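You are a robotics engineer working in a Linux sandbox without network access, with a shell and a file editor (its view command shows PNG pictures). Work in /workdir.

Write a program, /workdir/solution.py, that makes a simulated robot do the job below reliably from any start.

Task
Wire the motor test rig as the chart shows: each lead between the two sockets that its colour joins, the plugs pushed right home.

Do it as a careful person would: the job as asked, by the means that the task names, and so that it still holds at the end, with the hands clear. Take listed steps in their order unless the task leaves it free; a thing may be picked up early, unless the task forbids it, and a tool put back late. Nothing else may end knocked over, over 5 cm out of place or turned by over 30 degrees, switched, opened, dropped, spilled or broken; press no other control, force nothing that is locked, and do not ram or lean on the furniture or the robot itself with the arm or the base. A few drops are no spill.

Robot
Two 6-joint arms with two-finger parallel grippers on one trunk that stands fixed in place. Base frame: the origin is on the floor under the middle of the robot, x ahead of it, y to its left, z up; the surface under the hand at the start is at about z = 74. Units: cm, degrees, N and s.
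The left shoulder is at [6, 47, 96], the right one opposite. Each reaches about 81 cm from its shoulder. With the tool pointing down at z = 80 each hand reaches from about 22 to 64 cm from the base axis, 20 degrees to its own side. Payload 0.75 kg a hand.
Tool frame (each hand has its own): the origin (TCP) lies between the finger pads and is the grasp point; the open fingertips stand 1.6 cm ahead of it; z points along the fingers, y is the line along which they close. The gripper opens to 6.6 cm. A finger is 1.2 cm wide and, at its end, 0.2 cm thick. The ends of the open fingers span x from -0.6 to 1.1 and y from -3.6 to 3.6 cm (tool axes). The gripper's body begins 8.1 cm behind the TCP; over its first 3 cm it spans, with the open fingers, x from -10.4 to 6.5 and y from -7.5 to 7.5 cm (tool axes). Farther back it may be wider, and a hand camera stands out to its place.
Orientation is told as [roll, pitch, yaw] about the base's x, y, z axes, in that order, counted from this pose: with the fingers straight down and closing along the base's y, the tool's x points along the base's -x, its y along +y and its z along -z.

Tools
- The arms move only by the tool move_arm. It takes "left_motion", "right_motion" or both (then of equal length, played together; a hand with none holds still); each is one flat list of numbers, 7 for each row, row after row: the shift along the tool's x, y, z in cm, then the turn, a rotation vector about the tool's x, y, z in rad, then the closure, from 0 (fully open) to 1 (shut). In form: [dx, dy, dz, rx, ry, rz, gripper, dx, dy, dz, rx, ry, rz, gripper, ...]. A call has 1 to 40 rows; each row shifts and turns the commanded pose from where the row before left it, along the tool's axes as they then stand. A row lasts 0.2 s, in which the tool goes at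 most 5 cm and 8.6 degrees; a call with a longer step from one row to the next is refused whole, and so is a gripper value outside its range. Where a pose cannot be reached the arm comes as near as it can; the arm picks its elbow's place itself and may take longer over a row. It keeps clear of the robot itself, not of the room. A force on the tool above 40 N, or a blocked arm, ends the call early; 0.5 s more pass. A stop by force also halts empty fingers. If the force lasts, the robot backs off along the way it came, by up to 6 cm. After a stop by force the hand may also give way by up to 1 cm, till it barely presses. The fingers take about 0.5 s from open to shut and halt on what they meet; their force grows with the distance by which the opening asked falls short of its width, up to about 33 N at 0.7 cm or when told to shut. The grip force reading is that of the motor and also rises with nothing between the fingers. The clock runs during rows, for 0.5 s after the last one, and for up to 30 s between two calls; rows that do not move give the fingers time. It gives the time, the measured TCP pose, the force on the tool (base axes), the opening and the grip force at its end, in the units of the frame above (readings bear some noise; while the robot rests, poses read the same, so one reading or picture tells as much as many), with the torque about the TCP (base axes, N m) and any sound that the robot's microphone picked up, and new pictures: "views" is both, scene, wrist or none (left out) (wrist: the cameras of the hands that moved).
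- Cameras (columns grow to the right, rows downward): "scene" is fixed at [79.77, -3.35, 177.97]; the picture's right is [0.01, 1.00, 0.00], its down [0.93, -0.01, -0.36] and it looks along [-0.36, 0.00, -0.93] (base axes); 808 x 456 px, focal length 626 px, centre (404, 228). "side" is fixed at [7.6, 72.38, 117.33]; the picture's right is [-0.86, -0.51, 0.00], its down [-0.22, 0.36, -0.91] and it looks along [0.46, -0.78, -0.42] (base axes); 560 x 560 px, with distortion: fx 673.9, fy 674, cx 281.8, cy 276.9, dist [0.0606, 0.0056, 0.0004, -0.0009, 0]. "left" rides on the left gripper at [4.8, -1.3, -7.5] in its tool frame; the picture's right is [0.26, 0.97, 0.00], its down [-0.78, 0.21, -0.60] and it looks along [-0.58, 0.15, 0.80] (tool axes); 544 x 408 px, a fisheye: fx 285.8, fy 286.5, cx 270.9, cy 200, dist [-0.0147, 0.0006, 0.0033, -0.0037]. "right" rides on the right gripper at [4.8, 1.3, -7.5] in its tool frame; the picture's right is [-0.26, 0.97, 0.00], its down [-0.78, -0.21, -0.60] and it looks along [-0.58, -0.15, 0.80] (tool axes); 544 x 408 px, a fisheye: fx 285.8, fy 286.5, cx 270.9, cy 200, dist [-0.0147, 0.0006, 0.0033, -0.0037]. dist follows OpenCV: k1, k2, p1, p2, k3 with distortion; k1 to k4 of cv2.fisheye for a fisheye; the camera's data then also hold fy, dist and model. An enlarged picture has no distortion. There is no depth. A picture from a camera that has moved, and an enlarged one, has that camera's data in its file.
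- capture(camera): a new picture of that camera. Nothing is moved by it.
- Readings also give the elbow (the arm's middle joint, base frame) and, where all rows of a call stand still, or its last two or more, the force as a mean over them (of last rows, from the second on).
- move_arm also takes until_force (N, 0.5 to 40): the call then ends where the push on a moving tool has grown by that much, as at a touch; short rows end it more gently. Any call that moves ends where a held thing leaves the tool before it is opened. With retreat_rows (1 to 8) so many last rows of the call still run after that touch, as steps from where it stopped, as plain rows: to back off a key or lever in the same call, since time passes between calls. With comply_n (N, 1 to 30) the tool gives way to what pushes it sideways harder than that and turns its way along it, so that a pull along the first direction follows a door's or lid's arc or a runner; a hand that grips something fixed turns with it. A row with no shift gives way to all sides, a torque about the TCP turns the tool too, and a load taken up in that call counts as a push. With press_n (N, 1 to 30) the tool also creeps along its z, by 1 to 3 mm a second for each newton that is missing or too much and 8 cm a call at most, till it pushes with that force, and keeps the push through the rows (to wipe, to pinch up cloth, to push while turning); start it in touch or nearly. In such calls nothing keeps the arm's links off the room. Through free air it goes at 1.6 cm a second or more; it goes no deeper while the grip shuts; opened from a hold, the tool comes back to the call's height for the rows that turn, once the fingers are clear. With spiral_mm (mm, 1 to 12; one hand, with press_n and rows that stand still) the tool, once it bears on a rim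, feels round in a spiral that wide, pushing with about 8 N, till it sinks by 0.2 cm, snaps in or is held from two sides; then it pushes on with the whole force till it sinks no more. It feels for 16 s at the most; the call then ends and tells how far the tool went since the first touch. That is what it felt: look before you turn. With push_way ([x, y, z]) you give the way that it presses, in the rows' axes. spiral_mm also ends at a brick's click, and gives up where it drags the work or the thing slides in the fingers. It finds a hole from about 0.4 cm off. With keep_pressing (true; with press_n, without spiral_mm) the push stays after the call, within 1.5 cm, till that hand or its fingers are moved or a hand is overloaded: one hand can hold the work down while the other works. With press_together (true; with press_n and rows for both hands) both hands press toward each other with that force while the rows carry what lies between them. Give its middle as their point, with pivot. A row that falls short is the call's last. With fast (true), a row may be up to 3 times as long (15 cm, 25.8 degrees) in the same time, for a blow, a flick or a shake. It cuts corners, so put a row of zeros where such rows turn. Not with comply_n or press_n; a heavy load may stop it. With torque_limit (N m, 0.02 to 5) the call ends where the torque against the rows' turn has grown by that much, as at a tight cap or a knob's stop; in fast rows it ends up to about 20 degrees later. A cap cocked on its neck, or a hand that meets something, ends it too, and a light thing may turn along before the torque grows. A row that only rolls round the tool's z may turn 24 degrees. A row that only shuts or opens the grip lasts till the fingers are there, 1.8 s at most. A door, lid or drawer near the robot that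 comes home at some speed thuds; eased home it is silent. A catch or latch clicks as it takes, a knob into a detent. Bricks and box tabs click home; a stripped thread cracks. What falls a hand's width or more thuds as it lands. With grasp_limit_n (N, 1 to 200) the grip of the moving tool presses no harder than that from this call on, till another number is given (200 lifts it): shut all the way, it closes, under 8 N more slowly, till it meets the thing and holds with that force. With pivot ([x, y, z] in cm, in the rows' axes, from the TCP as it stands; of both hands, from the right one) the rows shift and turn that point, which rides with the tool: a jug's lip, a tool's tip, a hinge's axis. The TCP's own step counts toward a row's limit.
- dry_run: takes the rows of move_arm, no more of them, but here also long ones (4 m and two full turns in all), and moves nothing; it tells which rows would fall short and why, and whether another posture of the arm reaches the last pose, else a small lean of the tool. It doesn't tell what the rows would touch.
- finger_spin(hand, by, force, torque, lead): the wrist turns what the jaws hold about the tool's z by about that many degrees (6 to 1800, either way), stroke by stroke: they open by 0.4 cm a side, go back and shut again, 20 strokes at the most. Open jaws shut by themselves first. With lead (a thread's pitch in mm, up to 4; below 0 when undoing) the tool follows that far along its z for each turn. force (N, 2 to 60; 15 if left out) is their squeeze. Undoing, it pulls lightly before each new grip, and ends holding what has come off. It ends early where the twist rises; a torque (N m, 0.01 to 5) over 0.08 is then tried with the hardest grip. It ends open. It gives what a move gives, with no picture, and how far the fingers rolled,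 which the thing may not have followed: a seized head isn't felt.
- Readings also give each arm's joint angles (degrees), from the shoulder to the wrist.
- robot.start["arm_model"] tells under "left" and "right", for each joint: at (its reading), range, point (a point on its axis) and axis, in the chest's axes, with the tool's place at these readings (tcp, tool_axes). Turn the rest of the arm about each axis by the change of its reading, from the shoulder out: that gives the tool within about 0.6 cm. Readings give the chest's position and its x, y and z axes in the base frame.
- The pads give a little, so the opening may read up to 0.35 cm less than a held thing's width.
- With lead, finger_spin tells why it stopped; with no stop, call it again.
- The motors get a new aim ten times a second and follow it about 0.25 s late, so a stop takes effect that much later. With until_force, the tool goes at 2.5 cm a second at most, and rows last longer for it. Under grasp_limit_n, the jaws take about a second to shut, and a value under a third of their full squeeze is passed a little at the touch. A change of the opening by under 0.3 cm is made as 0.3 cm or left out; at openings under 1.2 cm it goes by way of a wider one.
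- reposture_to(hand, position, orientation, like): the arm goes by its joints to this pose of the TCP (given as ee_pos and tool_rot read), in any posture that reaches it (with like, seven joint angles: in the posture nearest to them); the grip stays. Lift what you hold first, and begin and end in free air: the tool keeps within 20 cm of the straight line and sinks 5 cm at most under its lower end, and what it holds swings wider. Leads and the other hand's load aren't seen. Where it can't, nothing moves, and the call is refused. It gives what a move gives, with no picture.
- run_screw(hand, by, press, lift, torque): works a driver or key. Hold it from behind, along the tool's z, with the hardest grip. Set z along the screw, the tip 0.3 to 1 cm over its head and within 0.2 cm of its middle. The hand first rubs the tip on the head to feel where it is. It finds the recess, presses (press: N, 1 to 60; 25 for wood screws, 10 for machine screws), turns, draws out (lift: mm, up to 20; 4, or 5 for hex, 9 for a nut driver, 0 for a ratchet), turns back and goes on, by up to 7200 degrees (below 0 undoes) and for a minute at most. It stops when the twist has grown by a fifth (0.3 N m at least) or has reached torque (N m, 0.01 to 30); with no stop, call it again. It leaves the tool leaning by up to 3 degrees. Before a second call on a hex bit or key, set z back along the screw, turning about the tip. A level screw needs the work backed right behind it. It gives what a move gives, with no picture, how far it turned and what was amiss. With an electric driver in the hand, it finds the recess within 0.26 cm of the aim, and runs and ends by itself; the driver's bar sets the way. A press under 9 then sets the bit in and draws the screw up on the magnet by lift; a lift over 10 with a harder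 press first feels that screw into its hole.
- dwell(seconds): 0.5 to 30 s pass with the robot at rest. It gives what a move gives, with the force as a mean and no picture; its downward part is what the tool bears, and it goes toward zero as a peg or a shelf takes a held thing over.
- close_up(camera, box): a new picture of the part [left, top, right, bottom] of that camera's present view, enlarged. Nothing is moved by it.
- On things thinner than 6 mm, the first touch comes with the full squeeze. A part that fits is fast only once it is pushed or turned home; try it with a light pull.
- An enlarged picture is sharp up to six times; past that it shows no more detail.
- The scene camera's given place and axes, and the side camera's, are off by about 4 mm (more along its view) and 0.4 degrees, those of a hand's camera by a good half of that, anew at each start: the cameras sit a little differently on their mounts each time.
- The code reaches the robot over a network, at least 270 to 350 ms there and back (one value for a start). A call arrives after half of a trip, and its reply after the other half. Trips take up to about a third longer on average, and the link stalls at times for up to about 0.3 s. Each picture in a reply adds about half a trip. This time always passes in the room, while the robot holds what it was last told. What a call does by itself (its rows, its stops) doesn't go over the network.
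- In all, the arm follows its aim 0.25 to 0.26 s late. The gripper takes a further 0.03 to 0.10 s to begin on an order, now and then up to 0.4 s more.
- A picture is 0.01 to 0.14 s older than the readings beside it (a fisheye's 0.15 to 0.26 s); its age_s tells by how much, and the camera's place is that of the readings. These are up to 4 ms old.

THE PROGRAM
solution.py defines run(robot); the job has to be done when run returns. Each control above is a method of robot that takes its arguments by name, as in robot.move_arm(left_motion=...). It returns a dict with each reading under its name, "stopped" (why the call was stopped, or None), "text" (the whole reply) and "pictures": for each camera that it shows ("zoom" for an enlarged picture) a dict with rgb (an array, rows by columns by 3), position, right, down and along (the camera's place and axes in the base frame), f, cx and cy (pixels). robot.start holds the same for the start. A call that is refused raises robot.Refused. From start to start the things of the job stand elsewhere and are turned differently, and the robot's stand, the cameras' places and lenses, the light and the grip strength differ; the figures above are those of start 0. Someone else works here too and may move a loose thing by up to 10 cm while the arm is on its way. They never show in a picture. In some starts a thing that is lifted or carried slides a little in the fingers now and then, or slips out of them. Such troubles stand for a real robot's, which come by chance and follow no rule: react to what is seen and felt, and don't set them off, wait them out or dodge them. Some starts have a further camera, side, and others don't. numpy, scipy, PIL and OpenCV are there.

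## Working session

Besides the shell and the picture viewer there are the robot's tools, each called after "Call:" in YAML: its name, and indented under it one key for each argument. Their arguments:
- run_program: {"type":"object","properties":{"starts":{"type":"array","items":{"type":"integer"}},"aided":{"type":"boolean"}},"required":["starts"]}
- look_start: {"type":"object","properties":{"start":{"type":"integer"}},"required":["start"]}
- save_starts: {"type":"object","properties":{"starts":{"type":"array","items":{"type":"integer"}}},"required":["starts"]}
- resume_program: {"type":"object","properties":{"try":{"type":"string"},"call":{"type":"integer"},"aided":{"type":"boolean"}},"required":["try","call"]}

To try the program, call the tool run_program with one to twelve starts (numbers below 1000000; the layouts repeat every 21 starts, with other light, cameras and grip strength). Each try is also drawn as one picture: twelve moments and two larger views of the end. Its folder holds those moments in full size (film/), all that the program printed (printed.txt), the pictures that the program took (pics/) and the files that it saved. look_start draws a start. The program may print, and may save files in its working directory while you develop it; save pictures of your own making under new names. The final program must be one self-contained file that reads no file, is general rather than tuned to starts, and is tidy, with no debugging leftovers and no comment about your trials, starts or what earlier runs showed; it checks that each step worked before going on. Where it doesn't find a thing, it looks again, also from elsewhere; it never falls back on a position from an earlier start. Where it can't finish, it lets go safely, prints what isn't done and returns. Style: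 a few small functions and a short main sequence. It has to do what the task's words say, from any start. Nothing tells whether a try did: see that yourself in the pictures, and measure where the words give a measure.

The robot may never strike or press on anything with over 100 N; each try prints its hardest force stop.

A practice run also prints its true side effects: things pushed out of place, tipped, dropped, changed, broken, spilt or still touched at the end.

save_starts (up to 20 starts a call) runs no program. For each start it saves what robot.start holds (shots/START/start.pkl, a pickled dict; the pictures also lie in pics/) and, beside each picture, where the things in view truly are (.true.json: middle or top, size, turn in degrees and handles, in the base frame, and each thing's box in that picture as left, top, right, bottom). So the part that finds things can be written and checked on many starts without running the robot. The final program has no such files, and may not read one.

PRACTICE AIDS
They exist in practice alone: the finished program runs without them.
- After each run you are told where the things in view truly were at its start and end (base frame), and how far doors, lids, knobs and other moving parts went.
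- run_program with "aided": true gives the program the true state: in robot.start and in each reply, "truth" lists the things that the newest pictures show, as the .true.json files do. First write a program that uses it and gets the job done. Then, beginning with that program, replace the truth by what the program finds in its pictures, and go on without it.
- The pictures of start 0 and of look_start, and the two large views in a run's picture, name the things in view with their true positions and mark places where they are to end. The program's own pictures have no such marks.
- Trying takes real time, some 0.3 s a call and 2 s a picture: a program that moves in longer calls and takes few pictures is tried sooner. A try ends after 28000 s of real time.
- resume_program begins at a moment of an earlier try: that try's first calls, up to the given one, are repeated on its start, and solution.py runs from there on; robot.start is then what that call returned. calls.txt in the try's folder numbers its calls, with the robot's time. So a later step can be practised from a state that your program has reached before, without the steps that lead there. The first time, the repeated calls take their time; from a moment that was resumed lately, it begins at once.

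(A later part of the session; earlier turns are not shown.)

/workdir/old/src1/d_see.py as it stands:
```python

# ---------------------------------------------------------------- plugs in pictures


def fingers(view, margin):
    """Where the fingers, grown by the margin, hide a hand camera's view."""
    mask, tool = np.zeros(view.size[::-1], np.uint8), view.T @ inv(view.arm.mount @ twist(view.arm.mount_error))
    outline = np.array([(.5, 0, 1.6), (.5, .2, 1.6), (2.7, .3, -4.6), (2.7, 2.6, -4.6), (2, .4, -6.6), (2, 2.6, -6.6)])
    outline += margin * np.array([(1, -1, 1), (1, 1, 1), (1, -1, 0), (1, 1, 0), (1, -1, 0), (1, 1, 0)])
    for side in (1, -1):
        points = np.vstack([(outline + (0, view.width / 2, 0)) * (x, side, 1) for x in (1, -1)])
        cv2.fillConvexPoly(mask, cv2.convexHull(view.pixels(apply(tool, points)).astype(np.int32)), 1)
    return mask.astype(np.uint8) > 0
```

View /workdir/v/m.png

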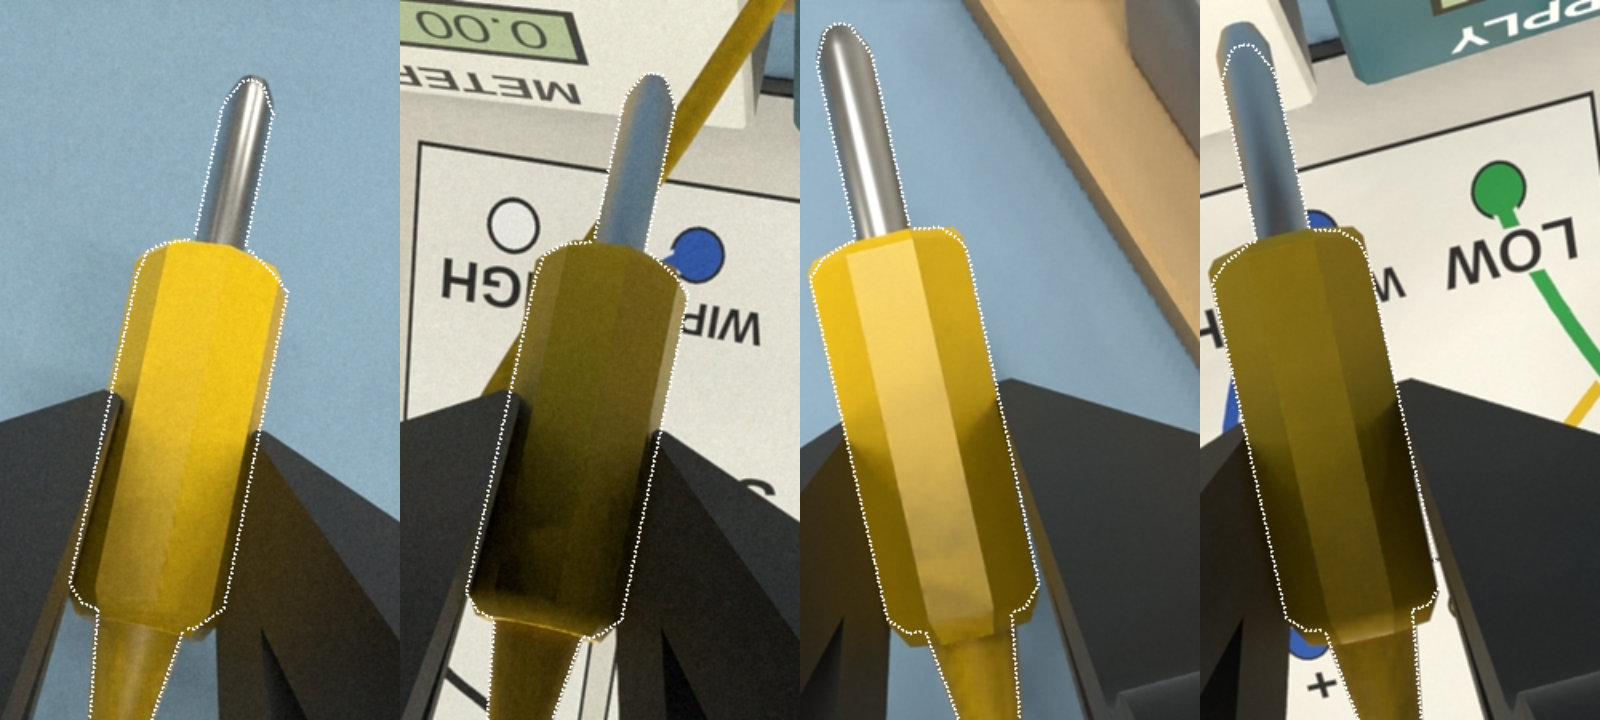

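```bash
cd /workdir; ls; wc -l src/*.py; cat build.sh; cat src/a_base.py src/b_arm.py
```

```text
build.sh
cal.pkl
cal2.pkl
chk.py
col.py
devlib.py
devwrap.py
e8.py
face.png
fr.py
geo.py
ins.py
kin.py
last.sh
look.pkl
m.py
mont.py
nt.sh
old
pics
pics.py
replay.py
resume.py
runs
shots
solution.py
src
st.py
start0
stats.py
t_fit.py
t_held.py
t_next.py
t_plan.py
t_spots.py
v
vis.py
  126 src/a_base.py
  164 src/b_arm.py
  152 src/c_rig.py
  150 src/d_see.py
   88 src/e_plan.py
  153 src/f_job.py
  833 total
cd /workdir; cat src/*.py $1 devwrap.py > solution.py; python3 -m pyflakes solution.py 2>/dev/null || python3 -c "import ast;ast.parse(open('/workdir/solution.py').read())"
"""Wires the motor test rig as its chart shows.

The rig serves as the target on which both arms are calibrated. A plug is taken off the table with
the hand leaning over its cord, so that the hand, leaning the other way, holds it upright. A plug
that can't be taken so where it lies is first laid out in front of the rig.
Lengths are in cm, angles in degrees; poses are 4 x 4 matrices in the base frame.
"""
import itertools

import cv2
import numpy as np
from scipy.optimize import least_squares
from scipy.spatial.transform import Rotation

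TABLE, DECK, HIGH = 74.0, 78.15, 90.0  # heights of the table, of the modules' tops and of travel
UP = np.array([0.0, 0.0, 1.0])


class Setback(Exception):
    """A step didn't work; the plug is looked for and tried anew."""


# ---------------------------------------------------------------- geometry

inv, norm = np.linalg.inv, np.linalg.norm


def first(option):
    return option[0]


def unit(v):
    return v / norm(v, axis=-1, keepdims=True)


def rot(axes, angles):
    return Rotation.from_euler(axes, angles, degrees=True).as_matrix()


def rotvec(T):
    return Rotation.from_matrix(T[:3, :3]).as_rotvec()


def pose(R=np.eye(3), p=(0, 0, 0)):
    T = np.eye(4)
    T[:3, :3], T[:3, 3] = R, p
    return T


def twist(x):
    return pose(Rotation.from_rotvec(x[:3]).as_matrix(), x[3:])


def shifted(T, by):
    return pose(p=by) @ T


def raised(T, height):
    return shifted(T, max(height - T[2, 3], 0) * UP)


def apply(T, points):
    return np.asarray(points, float) @ T[:3, :3].T + T[:3, 3]


def inside(x, y, box, margin=0.0):
    return (x > box[0] - margin) & (x < box[1] + margin) & (y > box[2] - margin) & (y < box[3] + margin)


DOWN = np.diag([-1.0, 1.0, -1.0])


def leaning(heading, lean):
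    """Tool axes with the fingers leaning toward the heading and the camera on the other side."""
    return rot("ZY", [heading, -lean]) @ DOWN


class View:
    """An undistorted picture with its camera's pose T."""

    def __init__(self, pic):
        u, _, v = np.linalg.svd(np.column_stack([pic["right"], pic["down"], pic["along"]]))
        self.rgb, self.T = pic["rgb"], pose(u @ v, pic["position"])
        self.K = np.array([[pic["f"], 0, pic["cx"] - .5], [0, pic["f"], pic["cy"] - .5], [0, 0, 1]])

    def pixels(self, points, T=None):
        q = apply(inv(self.T if T is None else T), points) @ self.K.T
        return q[..., :2] / np.maximum(q[..., 2:], 1e-3)

    def on_plane(self, px, plane):
        """The x and y at which the pixels' rays meet the plane."""
        q = np.c_[px, np.ones(len(px))] @ inv(self.homography(plane)).T
        return q[:, :2] / q[:, 2:]

    def homography(self, plane):
        return self.K @ (inv(self.T) @ plane)[:3, [0, 1, 3]]

    def sample(self, image, points):
        """The image's values where a grid of points shows; 0 outside the picture."""
        return cv2.remap(image, np.float32(self.pixels(points)), None, cv2.INTER_LINEAR)

    def cover(self, solids):
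        """Where convex solids, given by their corners, show."""
        mask = np.zeros(self.rgb.shape[:2], np.uint8)
        for corners in solids:
            hull = cv2.convexHull(np.int32(np.clip(self.pixels(corners), -9999, 9999) * 8))
            cv2.fillConvexPoly(mask, hull, 1, shift=3)
        return mask > 0


def grid(scale, box):
    """The x and y of the pixels of a top view, at so many pixels per cm."""
    return np.mgrid[box[0]:box[1]:1 / scale, box[2]:box[3]:1 / scale]


def correlate(image, patch, mask):
    score = cv2.matchTemplate(image, patch, cv2.TM_CCOEFF_NORMED, mask=np.uint8(mask))
    return np.where(np.abs(score) <= 1, score, 0)


def best_of(score):
    return np.unravel_index(np.argmax(score), score.shape)


def disc(radius):
    return cv2.getStructuringElement(cv2.MORPH_ELLIPSE, (2 * round(radius) + 1,) * 2)


# ---------------------------------------------------------------- the arms

WRIST_AXES = rot("Y", -90) @ DOWN
WIDE, NEAR, HELD = (70, 0, 474, 330), (130, 0, 410, 240), (181, 65, 361, 245)  # parts of a hand camera's picture
HALVES = (75, 0, 290, 120), (252, 0, 467, 120)
FINGERTIP = [(x, y, 1.6) for x in (-.12, .87) for y in (0, .2)]
FINGER = [*FINGERTIP, (-2.2, .55, -5), (1.9, .45, -5), (-2.2, 3, -5), (2.3, 3, -5)]
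KNUCKLE = list(itertools.product((-2.3, 2.9), (.65, 3.4), (-6.6, -4.8)))
PALM = [list(itertools.product((-2, 2), (-7.5, 7.5), (-8.1, -11))),
        [(x, y, z) for x, z in ((5.4, -6.7), (6.2, -7.9), (0, -9)) for y in (-3.3, 3.3)],  # camera
        [(x, y, z) for x, z in ((-9.7, -9.3), (-11.1, -11.6), (0, -9)) for y in (-3.3, 3.3)]]  # bracket


def jaws(width, parts=(FINGER, KNUCKLE)):
    """The corners of the fingers' parts, in the tool's frame."""
    return [(np.array(part) + (0, width / 2, 0)) * (1, side, 1) for part in parts for side in (1, -1)]


class Arm:
    """One arm. Its poses are the true ones: those of the joints' readings plus their calibrated offsets."""

    def __init__(self, robot, side):
        self.robot, self.side, self.sign = robot, side, 1 if side == "left" else -1
        model = robot.start["arm_model"][side]
        shoulder, elbow, wrist, tcp = np.array([*(model["point"][i] for i in (1, 3, 5)), model["tcp"]])
        self.shoulder = shoulder + robot.start["chest position"]
        self.links = norm([elbow - shoulder, wrist - elbow, tcp - wrist], axis=1)
        self.crook = np.degrees(np.arccos(unit(elbow - shoulder)[2])) - model["at"][1]
        self.shoulder_end = model["range"][1][1]
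        self.offsets, self.mount_error, self.grip = np.zeros(6), np.zeros(6), 0.0
        self.take_in(robot.start)
        self.aim = self.reading
        self.mount = inv(self.reading) @ View(robot.start["pictures"][side]).T

    def take_in(self, reply):
        self.reading = pose(rot("xyz", reply[self.side + "_tool_rot"]) @ DOWN, reply[self.side + "_ee_pos"])
        self.width = reply[self.side + "_gripper_width"]

    def forward(self, q):
        upper, fore = rot("ZY", [[q[0], q[1] + self.crook - 90], [q[0], q[1] + q[2] - 90]])
        R = fore @ rot("XYX", q[3:]) @ WRIST_AXES
        return pose(R, self.shoulder + self.links @ [upper[:, 0], fore[:, 0], R[:, 2]])

    def joints(self, T):
        """Elbow up, wrist bent the usual way; beyond reach, the all but stretched arm."""
        upper, fore, hand = self.links
        w = T[:3, 3] - hand * T[:3, 2] - self.shoulder
        r = min(norm(w), upper + fore - .3)
        a, b = np.degrees(np.arccos([(upper ** 2 + r * r - fore ** 2) / (2 * upper * r),
                                     (fore ** 2 + r * r - upper ** 2) / (2 * fore * r)]))
        heading, rise = np.degrees([np.arctan2(w[1], w[0]), np.arcsin(unit(w)[2])])
        M = rot("ZY", [heading, b - rise]).T @ T[:3, :3] @ WRIST_AXES.T
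        wrist = np.arctan2(M[1, 0], -M[2, 0]), np.arccos(np.clip(M[0, 0], -1, 1)), np.arctan2(M[0, 1], M[0, 2])
        return np.r_[heading, 90 - rise - a - self.crook, a + b + self.crook, np.degrees(wrist)]

    def ease(self, T):
        """By how many degrees the pose is clear of the joints' ends and of the singular postures."""
        q = self.joints(T) - self.offsets
        return min(self.shoulder_end - q[1], q[1] + 45, (q[2] - self.crook - 20) / 2, 140 - q[2],
                   105 - abs(q[3]), q[4] - 14, 116 - q[4], 165 - abs(q[5]))

    @property
    def tool(self):
        return self.forward(self.joints(self.reading) + self.offsets)

    def camera(self, q):
        return self.forward(q + self.offsets) @ self.mount @ twist(self.mount_error)

    def play(self, path, rest=0, **options):
        """Runs the commanded pose along the path, then holds it for so many rows."""
        steps = [inv(a) @ b for a, b in zip([self.aim] + path, path)] + [np.eye(4)] * rest
        self.aim = path[-1] if path else self.aim
        for i in range(0, len(steps), 40):
            rows = [float(v) for s in steps[i:i + 40] for v in (*s[:3, 3], *rotvec(s), self.grip)]
            reply = self.robot.move_arm(**{self.side + "_motion": rows}, **options)
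            self.take_in(reply)
            if options: dbg(self.side, list(options), reply["stopped"], [l for l in reply["text"].split("\n") if l[:4] not in ("left", "righ", "ches") and l[:7] != "stopped"], (self.reading - self.aim)[:3, 3], reply[self.side + "_wrist_force"])
            if reply["stopped"] or "out of reach" in reply["text"]:
                self.aim = self.reading
                if not options:
                    raise Setback(reply["stopped"] or "the arm fell short")
        return reply

    def line(self, goal, step):
        """A straight path of commanded poses."""
        turn, shift = rotvec(inv(self.aim) @ goal), goal[:3, 3] - self.aim[:3, 3]
        n = int(max(norm(shift) / step, norm(turn) / .12)) + 1
        return [shifted(self.aim @ twist(np.r_[turn * t, 0, 0, 0]), shift * t) for t in np.arange(1, n + 1) / n]

    def sweep(self, q0, q1, floor=0):
        """A path on which all joints turn evenly, raised where it dips under the floor."""
        n = int(np.abs(q1 - q0).max() / 9) + 1
        while True:
            path = [raised(self.forward(q), floor) for q in np.linspace(q0, q1, n + 1)]
            steps = [inv(a) @ b for a, b in zip(path, path[1:])]
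            excess = max(max(norm(s[:3, 3]) / 3.5, norm(rotvec(s)) / .14) for s in steps)
            if excess <= 1:
                return path[1:]
            n = int(n * excess) + 1

    def travel(self, goal, rest=1):
        """Goes up, across and down to the goal."""
        here, there = self.joints(self.aim), self.joints(goal) - self.offsets
        over_here, over_there = (self.joints(raised(self.forward(q), HIGH)) for q in (here, there))
        floor = min(self.forward(over_here)[2, 3], self.forward(over_there)[2, 3], HIGH)
        self.play(self.sweep(here, over_here) + self.sweep(over_here, over_there, floor)
                  + self.sweep(over_there, there), rest)

    def nudge(self, by, step=1.5):
        self.play(self.line(shifted(self.aim, by), step))

    def settle(self, goal, within, point=(0, 0, 0)):
        """Goes straight to the goal; works against the joints' friction till the tool's point is there."""
        for attempt in range(6):
            if attempt < 2 and norm(rotvec(inv(self.tool) @ goal)) > .015:
                self.play(self.line(self.aim @ inv(self.tool) @ goal, 1.5))
                continue
            miss = apply(goal, point) - apply(self.tool, point)
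            if norm(miss * (1, 1, .4)) < within:
                break
            self.nudge(miss)
        dbg("settle", attempt, apply(goal, point) - apply(self.tool, point), np.degrees(rotvec(goal @ inv(self.tool))))

    def press_down(self, force, rows, **options):
        return self.play([], rows, press_n=force, push_way=(-self.tool[2, :3]).tolist(), **options)

    def ease_off(self):
        """Ends a press, which leaves the commanded pose unknown: a stop on force sets it to the measured one."""
        self.play(self.line(shifted(self.aim, 2 * UP), .5), until_force=1)

    def open_to(self, width, rest=0):
        """Sets the opening; without rows of rest, it changes during the next move."""
        self.grip = float(np.clip(1 - width / 6.6, 0, 1))
        if rest:
            self.play([], rest)

    def look(self, box):
        view = View(self.robot.close_up(camera=self.side, box=list(box))["pictures"]["zoom"])
        view.arm, view.q, view.width = self, self.joints(view.T @ inv(self.mount)), self.width
        view.T = self.camera(view.q)
        return view

    def look_at(self, target, heading, lean, distance, box):
        """Points the fingers at the target, or as near to it as they can, and takes a picture."""
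        R, homeward = leaning(heading, lean), unit((self.shoulder - target) * (1, 1, 0))
        goals = [pose(R, target - distance * R[:, 2] + shift * homeward) for shift in range(25)]
        self.travel(max(goals, key=lambda goal: min(self.ease(goal), 4)), 2)
        return self.look(box)

    def park(self):
        """Goes out of the way, to where the camera overlooks the arm's half of the table."""
        self.open_to(6.6)
        goal = pose(leaning(-15 * self.sign, 20), (34, 26 * self.sign, 117))
        if norm(self.tool[:3, 3] - goal[:3, 3]) > 3:
            self.travel(goal, 2)


def hidden(view, margin):
    """Where the fingers, grown by about the margin, hide a hand camera's view."""
    tool = view.T @ inv(view.arm.mount @ twist(view.arm.mount_error))
    mask = view.cover(apply(tool, part) for part in jaws(view.width))
    return cv2.dilate(np.uint8(mask), disc(margin * view.K[0, 0] / 10)) > 0
```

```bash
cd /workdir; cat src/c_rig.py src/d_see.py
```

```text
# ---------------------------------------------------------------- the rig

# In the rig's frame: x away from its user, y to the left, z = 0 on the modules' tops.
SOCKETS = {"SUPPLY +": (4.7, 11.9), "SUPPLY -": (4.7, 7.9), "METER COM": (4.7, 2.7), "METER V": (4.7, -1.1),
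           "METER A": (4.7, -4.9), "MOTOR +": (4.7, -9.1), "MOTOR -": (4.7, -12.7),
           "SWITCH IN": (-4.7, 10.2), "SWITCH OUT": (-4.7, 5.8),
           "SPEED LOW": (-4.7, -2.4), "SPEED WIPER": (-4.7, -6.4), "SPEED HIGH": (-4.7, -10.4)}
RED_SOCKETS = ("SUPPLY +", "METER V", "METER A", "MOTOR +")
BOARD = (-7.1, 12.2, -15.1, 15.1)  # boxes are (x from, x to, y from, y to)
MODULES = {(3.4, 11.6, 5.5, 14.2): (75, 110, 115), (3.4, 11.6, -6.9, 4.6): (215, 215, 200),
           (3.4, 11.6, -14.2, -7.7): (85, 85, 85), (-6.0, 1.5, 3.0, 12.9): (140, 140, 140),
           (-6.0, 1.5, -12.6, -0.2): (200, 190, 140)}  # with their colours
FITTINGS = {(-2.7, -0.7, 6.7, 9.3): DECK + .8, (-2.7, -0.7, -7.4, -5.4): DECK + 1.2,
            (6.8, 9.0, -13.7, -8.3): DECK + 2}  # rocker, knob and motor, with their heights
SURROUNDINGS = {(-99, -28, -99, 99): 82, (14, 99, -33, 33): 90, (-99, 99, -99, -47): 78}  # stand, chart and trays


def drawn_face(x, y):
    """The rig's colours, seen from above."""
    face = np.full(x.shape + (3,), (110, 145, 165), np.uint8)
    face[inside(x, y, BOARD)] = 150, 120, 80
    for box, colour in MODULES.items():
        face[inside(x, y, box)] = colour
    for name, (sx, sy) in SOCKETS.items():
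        r = np.hypot(x - sx, y - sy)
        face[r < .75] = (200, 70, 65) if name in RED_SOCKETS else 60
        face[r < .3] = 160
        face[r < .23] = 45
    return face


def search_rig(view):
    """The rig's rough pose, found by sliding its drawing over a top view."""
    x, y = grid(3, (6, 94, -44, 44))
    top, found = view.sample(view.rgb, np.dstack([x, y, 0 * x + DECK])), []
    for yaw in range(-45, 46, 3):
        u, v = np.tensordot(rot("Z", -yaw)[:2, :2], grid(9, (-17, 17, -17, 17)), 1)
        score = correlate(top, cv2.blur(drawn_face(u, v), (3, 3))[::3, ::3], inside(u, v, BOARD)[::3, ::3])
        at = best_of(score)
        found.append((score[at], pose(rot("Z", yaw), (x[at] + 17, y[at] + 17, DECK))))
    return max(found, key=first)


def peak(score):
    """The best match's shift (columns, rows) from the map's middle, or None."""
    i, j = best_of(score)
    if score[i, j] < .6 or not (0 < i < len(score) - 1 and 0 < j < len(score) - 1):
        return None
    fine = [(a - c) / (2 * (a + c - 2 * b) - 1e-9) for a, b, c in (score[i, j - 1:j + 2], score[i - 1:i + 2, j])]
    return np.array([j, i]) + fine - len(score) // 2


class Rig:
    """The rig's pose T, the plugs that stand in it, and the sightings of it that calibrate the arms."""

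    def __init__(self, T, arms):
        self.T, self.rough, self.arms = T, T, arms
        self.sightings, self.plugged = [], {}

    def socket(self, name):
        return apply(self.T, (*SOCKETS[name], 0))

    def blocks(self):
        """Boxes with their tops' heights: those of the rig's body, and those of what stands on it."""
        body = [(BOARD, TABLE + 1), *((box, DECK) for box in MODULES)]
        plugs = [(np.repeat(SOCKETS[name], 2) + (-.6, .6, -.6, .6), DECK + 5.5) for name in self.plugged]
        return body, [*FITTINGS.items(), *plugs]

    def ground(self, points, margin=0.0, more=()):
        """The height of the table, the rig, a standing plug or a further block under each point."""
        x, y, _ = np.moveaxis(apply(inv(self.T), points), -1, 0)
        blocks = itertools.chain(*self.blocks(), more)
        return np.max([np.where(inside(x, y, box, margin), top, TABLE) for box, top in blocks], 0)

    def covers(self, view):
        """Where the rig's body shows in a view, and where the things on it do."""
        return [view.cover(apply(self.T, list(itertools.product(np.add(box[:2], (-.4, .4)), np.add(box[2:], (-.4, .4)),
                                                                (foot - DECK, top - DECK + .2)))) for box, top in blocks)
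                for blocks, foot in zip(self.blocks(), (TABLE, DECK))]

    def match(self, view, reach):
        """For each socket in view, its name and how well its drawing matches at each shift."""
        rgb = np.pad(cv2.GaussianBlur(view.rgb, (0, 0), .7), ((reach, reach), (reach, reach), (0, 0)), "edge")
        for name, (sx, sy) in SOCKETS.items():
            px = view.pixels(self.socket(name) + [(a, b, 0) for a in (-1, 1) for b in (-1, 1)])
            (u0, v0), (u1, v1) = np.floor(px.min(0)).astype(int), np.ceil(px.max(0)).astype(int)
            if min(u0, v0) < 0 or max(u1, v1) > min(view.rgb.shape[:2]) or v1 - v0 < 8:
                continue
            v, u = np.mgrid[3 * v0:3 * v1, 3 * u0:3 * u1] / 3
            x, y = view.on_plane(np.c_[u.ravel(), v.ravel()], self.T).T.reshape(2, *u.shape)
            patch = cv2.GaussianBlur(drawn_face(x, y), (0, 0), 2.5)[::3, ::3]
            window = rgb[v0:v1 + 2 * reach, u0:u1 + 2 * reach]
            yield name, correlate(window, patch, np.hypot(x - sx, y - sy)[::3, ::3] < 1.1)

    def sight(self, view, doubt):
        """Finds the sockets in a view whose pose is off by about doubt degrees; notes and counts those that agree."""
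        f, start, spread = view.K[0, 0], view.T, doubt * np.repeat([.01, .2], 3)
        maps = [score for _, score in self.match(view, int(f * np.radians(doubt)) + 5)]
        if not maps:
            return 0
        votes = sum(cv2.dilate(np.maximum(m, 0) ** 3, disc(5)) for m in maps)
        dv, du = np.array(best_of(cv2.GaussianBlur(votes, (0, 0), 3))) - len(votes) // 2
        x = np.array([dv / f, -du / f, 0, 0, 0, 0])
        for reach in (14, 5, 3):
            view.T = start @ twist(x)
            shifts = {name: peak(score) for name, score in self.match(view, reach)}
            names = np.array([name for name in shifts if shifts[name] is not None])
            if len(names) < 4:
                view.T = start
                return 0
            points = np.array([self.socket(name) for name in names])
            px = view.pixels(points) + [shifts[name] for name in names]
            for width in (reach / 2, .6):
                x = least_squares(lambda x: np.r_[(view.pixels(points, start @ twist(x)) - px).ravel(), x / spread / 2],
                                  x, loss="cauchy", f_scale=width, x_scale=spread).x
        agree, view.T = norm(view.pixels(points, start @ twist(x)) - px, axis=1) < 1.5, start
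        if agree.sum() >= 6:
            self.sightings.append((view, apply(inv(self.T), points[agree]), px[agree]))
        return agree.sum()

    def calibrate(self):
        """Fits the rig's pose, the joints' offsets and the cameras' mounts; gives the typical miss in pixels."""
        spread = np.r_[.03, 1, 1, np.tile(np.r_[1.5, .7, .7, 3, 3, 3, [.003] * 3, [.2] * 3], 2)]

        def misfit(x):
            self.T = self.rough @ twist(np.r_[0, 0, x[:3], 0])
            for arm, part in zip(self.arms, x[3:].reshape(2, 12)):
                arm.offsets, arm.mount_error = part[:6].copy(), part[6:].copy()
            misses = [view.pixels(apply(self.T, points), view.arm.camera(view.q)) - px
                      for view, points, px in self.sightings]
            return np.r_[np.vstack(misses).ravel(), x / spread]

        x = least_squares(misfit, 0 * spread, x_scale=5 * spread, loss="soft_l1", f_scale=2, ftol=1e-5).x
        return np.median(np.abs(misfit(x)[:-len(x)]))


def survey(robot, arms):
    """Finds the rig and calibrates both arms on it."""
    score, T = search_rig(View(robot.start["pictures"]["scene"]))
    rig = Rig(T, arms)
    for arm in arms:
        arm.park()
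    for arm in arms:
        for heading, lean in ((25, 20), (-10, 45), (-70, 45), (-60, 10), (-115, 10)):
            n = rig.sight(arm.look_at(T[:3, 3], heading * arm.sign, lean, 18, WIDE), 7)
            dbg(arm.side, heading, lean, n)
        arm.park()
    miss = rig.calibrate()
    dbg(score, miss, rig.T[:3, 3], arms[0].offsets, arms[0].mount_error, arms[1].offsets, arms[1].mount_error)
    return rig


# ---------------------------------------------------------------- leads in pictures

COLOURS = {"red": (.1, .5), "yellow": (0, .5), "green": (.05, .35), "blue": (.2, .42), "black": (.1, .55)}
SCALE = 8  # pixels per cm in top views


def ring(radius, z):
    angles = np.radians(np.arange(22.5, 360, 45))
    return np.c_[radius * np.cos(angles), radius * np.sin(angles), np.full(8, z)]


# A plug's frame lies where its pin leaves its body, with z along the pin and y across two flats.
BODY = np.vstack([ring(.48, 0), ring(.61, -.13), ring(.61, -2.67), ring(.48, -2.8)])
PIN = np.vstack([ring(.21, 0), ring(.21, 1.35), ring(.1, 1.57), ring(.04, 1.6)])
TAIL = np.vstack([ring(.35, -2.8), ring(.22, -3.7)])
TIP, GRIPPED = np.array([0, 0, 1.6]), np.array([0, 0, -1.6])


def lying(point, heading):
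    """A plug that lies with its gripped part at the point and its cord leaving toward the heading."""
    return pose(leaning(heading, -90), point) @ pose(p=-GRIPPED)


def tint(view, colour):
    """How strongly each pixel shows a lead's colour; COLOURS holds the values for 'not' and 'surely'."""
    r, g, b = cv2.split(np.float32(cv2.GaussianBlur(view.rgb, (0, 0), .8) / view.arm.table_colour * (55, 70, 82)))
    top = np.maximum(np.maximum(r, g), b)
    hues = {"red": r - np.maximum(g, b), "yellow": np.minimum(r, 1.1 * g) - b,
            "green": g - np.maximum(r, b), "blue": b - np.maximum(r, g)}
    if colour in hues:
        return hues[colour] / (top + 3)
    return np.maximum(1 - top / 50, -.4) - 2 * np.maximum(np.max(list(hues.values()), 0) / (top + 3) - .25, 0)


def evidence(view, colour):
    low, high = COLOURS[colour]
    return np.clip((tint(view, colour) - low) / (high - low), 0, 1)


def maxima(score, points, apart, least, count):
    """The indices of the highest scores, best first, at points that lie so far apart."""
    score, found = score.copy(), []
    while len(found) < count and score.max() > least:
        found.append(best_of(score))
        score[norm(points - points[found[-1]], axis=2) < apart] = least
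    return found


def wiring_in(view, rig):
    """The two sockets of each colour, from the dots on the chart (a plan of the rig), or None."""
    x, y = grid(SCALE, (0, 30, -40, 40))
    points = apply(rig.T @ pose(rot("Y", -65), (16, 0, TABLE - DECK)), np.dstack([x, y, 0 * x]))
    r, free = norm(grid(SCALE, (-2, 2.1, -2, 2.1)), axis=0), view.sample(np.float32(~hidden(view, .3)), points)
    core, rim, dots = r < .7, (r > 1.2) & (r < 1.8), []
    for colour in COLOURS:
        score = cv2.filter2D(view.sample(evidence(view, colour), points), -1, core / core.sum() - rim / rim.sum())
        dots += [(x[at] + 1j * y[at]) for at in maxima(score * cv2.erode(free, disc(SCALE)), points, 3, .4, 2)]
    if len(dots) < 2 * len(COLOURS):
        return None
    dots, sockets = np.array(dots), np.array([complex(*xy) for xy in SOCKETS.values()])
    a, b = dots[list(best_of(abs(dots[:, None] - dots)))]
    plans = [p + (dots - a) * (q - p) / (b - a) for p, q in itertools.permutations(sockets, 2)]
    gaps = min((abs(plan[:, None] - sockets) for plan in plans if .5 < plan.std() / dots.std() < 1),
               key=lambda gaps: gaps.min(1).sum())
    names = [list(SOCKETS)[i] for i in gaps.argmin(1)]
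    dbg("chart", gaps.min(1))
    if gaps.min(1).max() < 1.5 and len(set(names)) == len(names):
        return dict(zip(COLOURS, zip(names[::2], names[1::2])))


class Map:
    """A top view of a part of the table, put together from views: for each colour, where it shows."""

    def __init__(self, rig, views, area):
        x, y = grid(SCALE, area)
        self.points = np.dstack([x, y, rig.ground(np.dstack([x, y, 0 * x])) + .55])
        self.on_rig, sharpness = self.points[..., 2] > TABLE + 1, []
        for view in views:
            body, things = rig.covers(view)
            seen, past_rig = (view.sample(np.float32(~mask), self.points) > .99 for mask in (hidden(view, .2) | things, body))
            sharpness.append((seen & (past_rig | self.on_rig)) * view.K[0, 0] / norm(self.points - view.T[:3, 3], axis=2) ** 2)
        self.views, self.seen, self.source = views, np.max(sharpness, 0) > 0, np.argmax(sharpness, 0)

    def shows(self, colour):
        return self.seen * np.choose(self.source, [v.sample(evidence(v, colour), self.points) for v in self.views])

    def plugs(self, colour):
        """(Score, pose) of the likeliest lying plugs of a colour: thick bars with a cord at one end."""
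        shown, scores, headings = np.float32(self.shows(colour)), [], range(0, 360, 15)
        for heading in headings:
            u, v = np.tensordot(rot("Z", -heading)[:2, :2], grid(SCALE, (-3.5, 3.6, -3.5, 3.6)), 1)
            parts = ((1, (-1.4, 1.1, 0, .4)), (-.6, (-1.6, 1.3, .9, 1.4)), (-.4, (-3.1, -2, 0, .5)), (.25, (1.5, 2.5, 0, .2)))
            kernel = sum(weight * inside(u, abs(v), box, .01) / inside(u, abs(v), box, .01).sum() for weight, box in parts)
            scores.append(cv2.filter2D(shown, -1, kernel))
        score, heading = np.max(scores, 0) - .3 * self.on_rig, np.array(headings)[np.argmax(scores, 0)]
        return [(score[at], lying(self.points[at], heading[at])) for at in maxima(score, self.points, 3, .45, 6)]


def outline(view, T, parts):
    """Points on the outline of a plug's parts, in its frame, and the outward directions there, in the picture."""
    points, normals = [], []
    for part in parts:
        px = view.pixels(apply(T, part))
        hull = cv2.convexHull(np.float32(px), returnPoints=False)[:, 0]
        a, b = hull, np.roll(hull, -1)
        lengths = np.cumsum(np.r_[0, norm(px[b] - px[a], axis=1)])
        side, share = np.divmod(np.interp(np.arange(0, lengths[-1], 3), lengths, range(len(lengths))), 1)
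        a, b = a[side.astype(int)], b[side.astype(int)]
        edge, out = part[a] + share[:, None] * (part[b] - part[a]), unit(px[b] - px[a])[:, ::-1] * (1, -1)
        others = view.cover(apply(T, other) for other in (BODY, PIN, TAIL) if other is not part)
        bare = view.sample(np.float32(others), apply(T, edge)[None])[0] == 0
        points, normals = [*points, *edge[bare]], [*normals, *out[bare]]
    return np.array(points), np.array(normals)


def fit_plug(view, colour, start, spread):
    """The share of a plug's outline that fits the picture, and its pose, sought near the start.

    The spread tells how far it may turn about and shift along its own axes."""
    hue, free = tint(view, colour)[..., None], np.float32(~hidden(view, .05))
    rgb = cv2.GaussianBlur(np.sqrt(np.float32(view.rgb)), (0, 0), .8) / 10
    pixel = norm(start[:3, 3] - view.T[:3, 3]) / view.K[0, 0]
    spread, pivot = np.r_[np.radians(spread[:3]), spread[3:]], pose(p=GRIPPED)

    def placed(x):
        return start @ pivot @ twist(x) @ inv(pivot)

    def fit(x):
        for image, reach in ((hue, .4), (hue, .25), (rgb, .15), (rgb, .08), (rgb, .04)):
            points, normals = outline(view, placed(x), [BODY] if image is hue else [BODY, PIN, TAIL])
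            steps = np.arange(-int(reach / pixel) - 3, int(reach / pixel) + 4)
            across = np.float32(view.pixels(apply(placed(x), points))[:, None] + steps[:, None] * normals[:, None])
            values, clear = (np.atleast_3d(cv2.remap(a, across, None, cv2.INTER_LINEAR)) for a in (image, free))
            drops = (values[:, :-4] + values[:, 1:-3] - values[:, 3:-1] - values[:, 4:]) * (clear[:, :-4] * clear[:, 4:] > .99)
            drops = drops[..., 0] if image is hue else norm(drops, axis=2)
            in_view = clear[:, len(steps) // 2 - 3, 0] * clear[:, len(steps) // 2 + 3, 0] > .99
            found, edge = in_view & (drops.max(1) > .15), across[np.arange(len(points)), drops.argmax(1) + 2]

            def misses(x):
                return ((view.pixels(apply(placed(x), points)) - edge) * normals).sum(1)[found] * pixel

            x = least_squares(lambda x: np.r_[np.tanh(misses(x) / (reach / 3 + pixel)) / 2, x / spread], x,
                              x_scale=spread, ftol=1e-4).x
        return (np.abs(misses(x)) < max(.025, 1.5 * pixel)).sum() / (in_view.sum() + 5), x

    fits = [fit(spread * (0, tilt, 0, 0, 0, along)) for tilt, along in ((0, 0), (0, -1.2), (0, 1.2), (-1.5, 0), (1.5, 0))]
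    share, x = max(fits, key=lambda f: f[0] - .005 * norm(f[1] / spread) ** 2)
    return share, placed(x)
```

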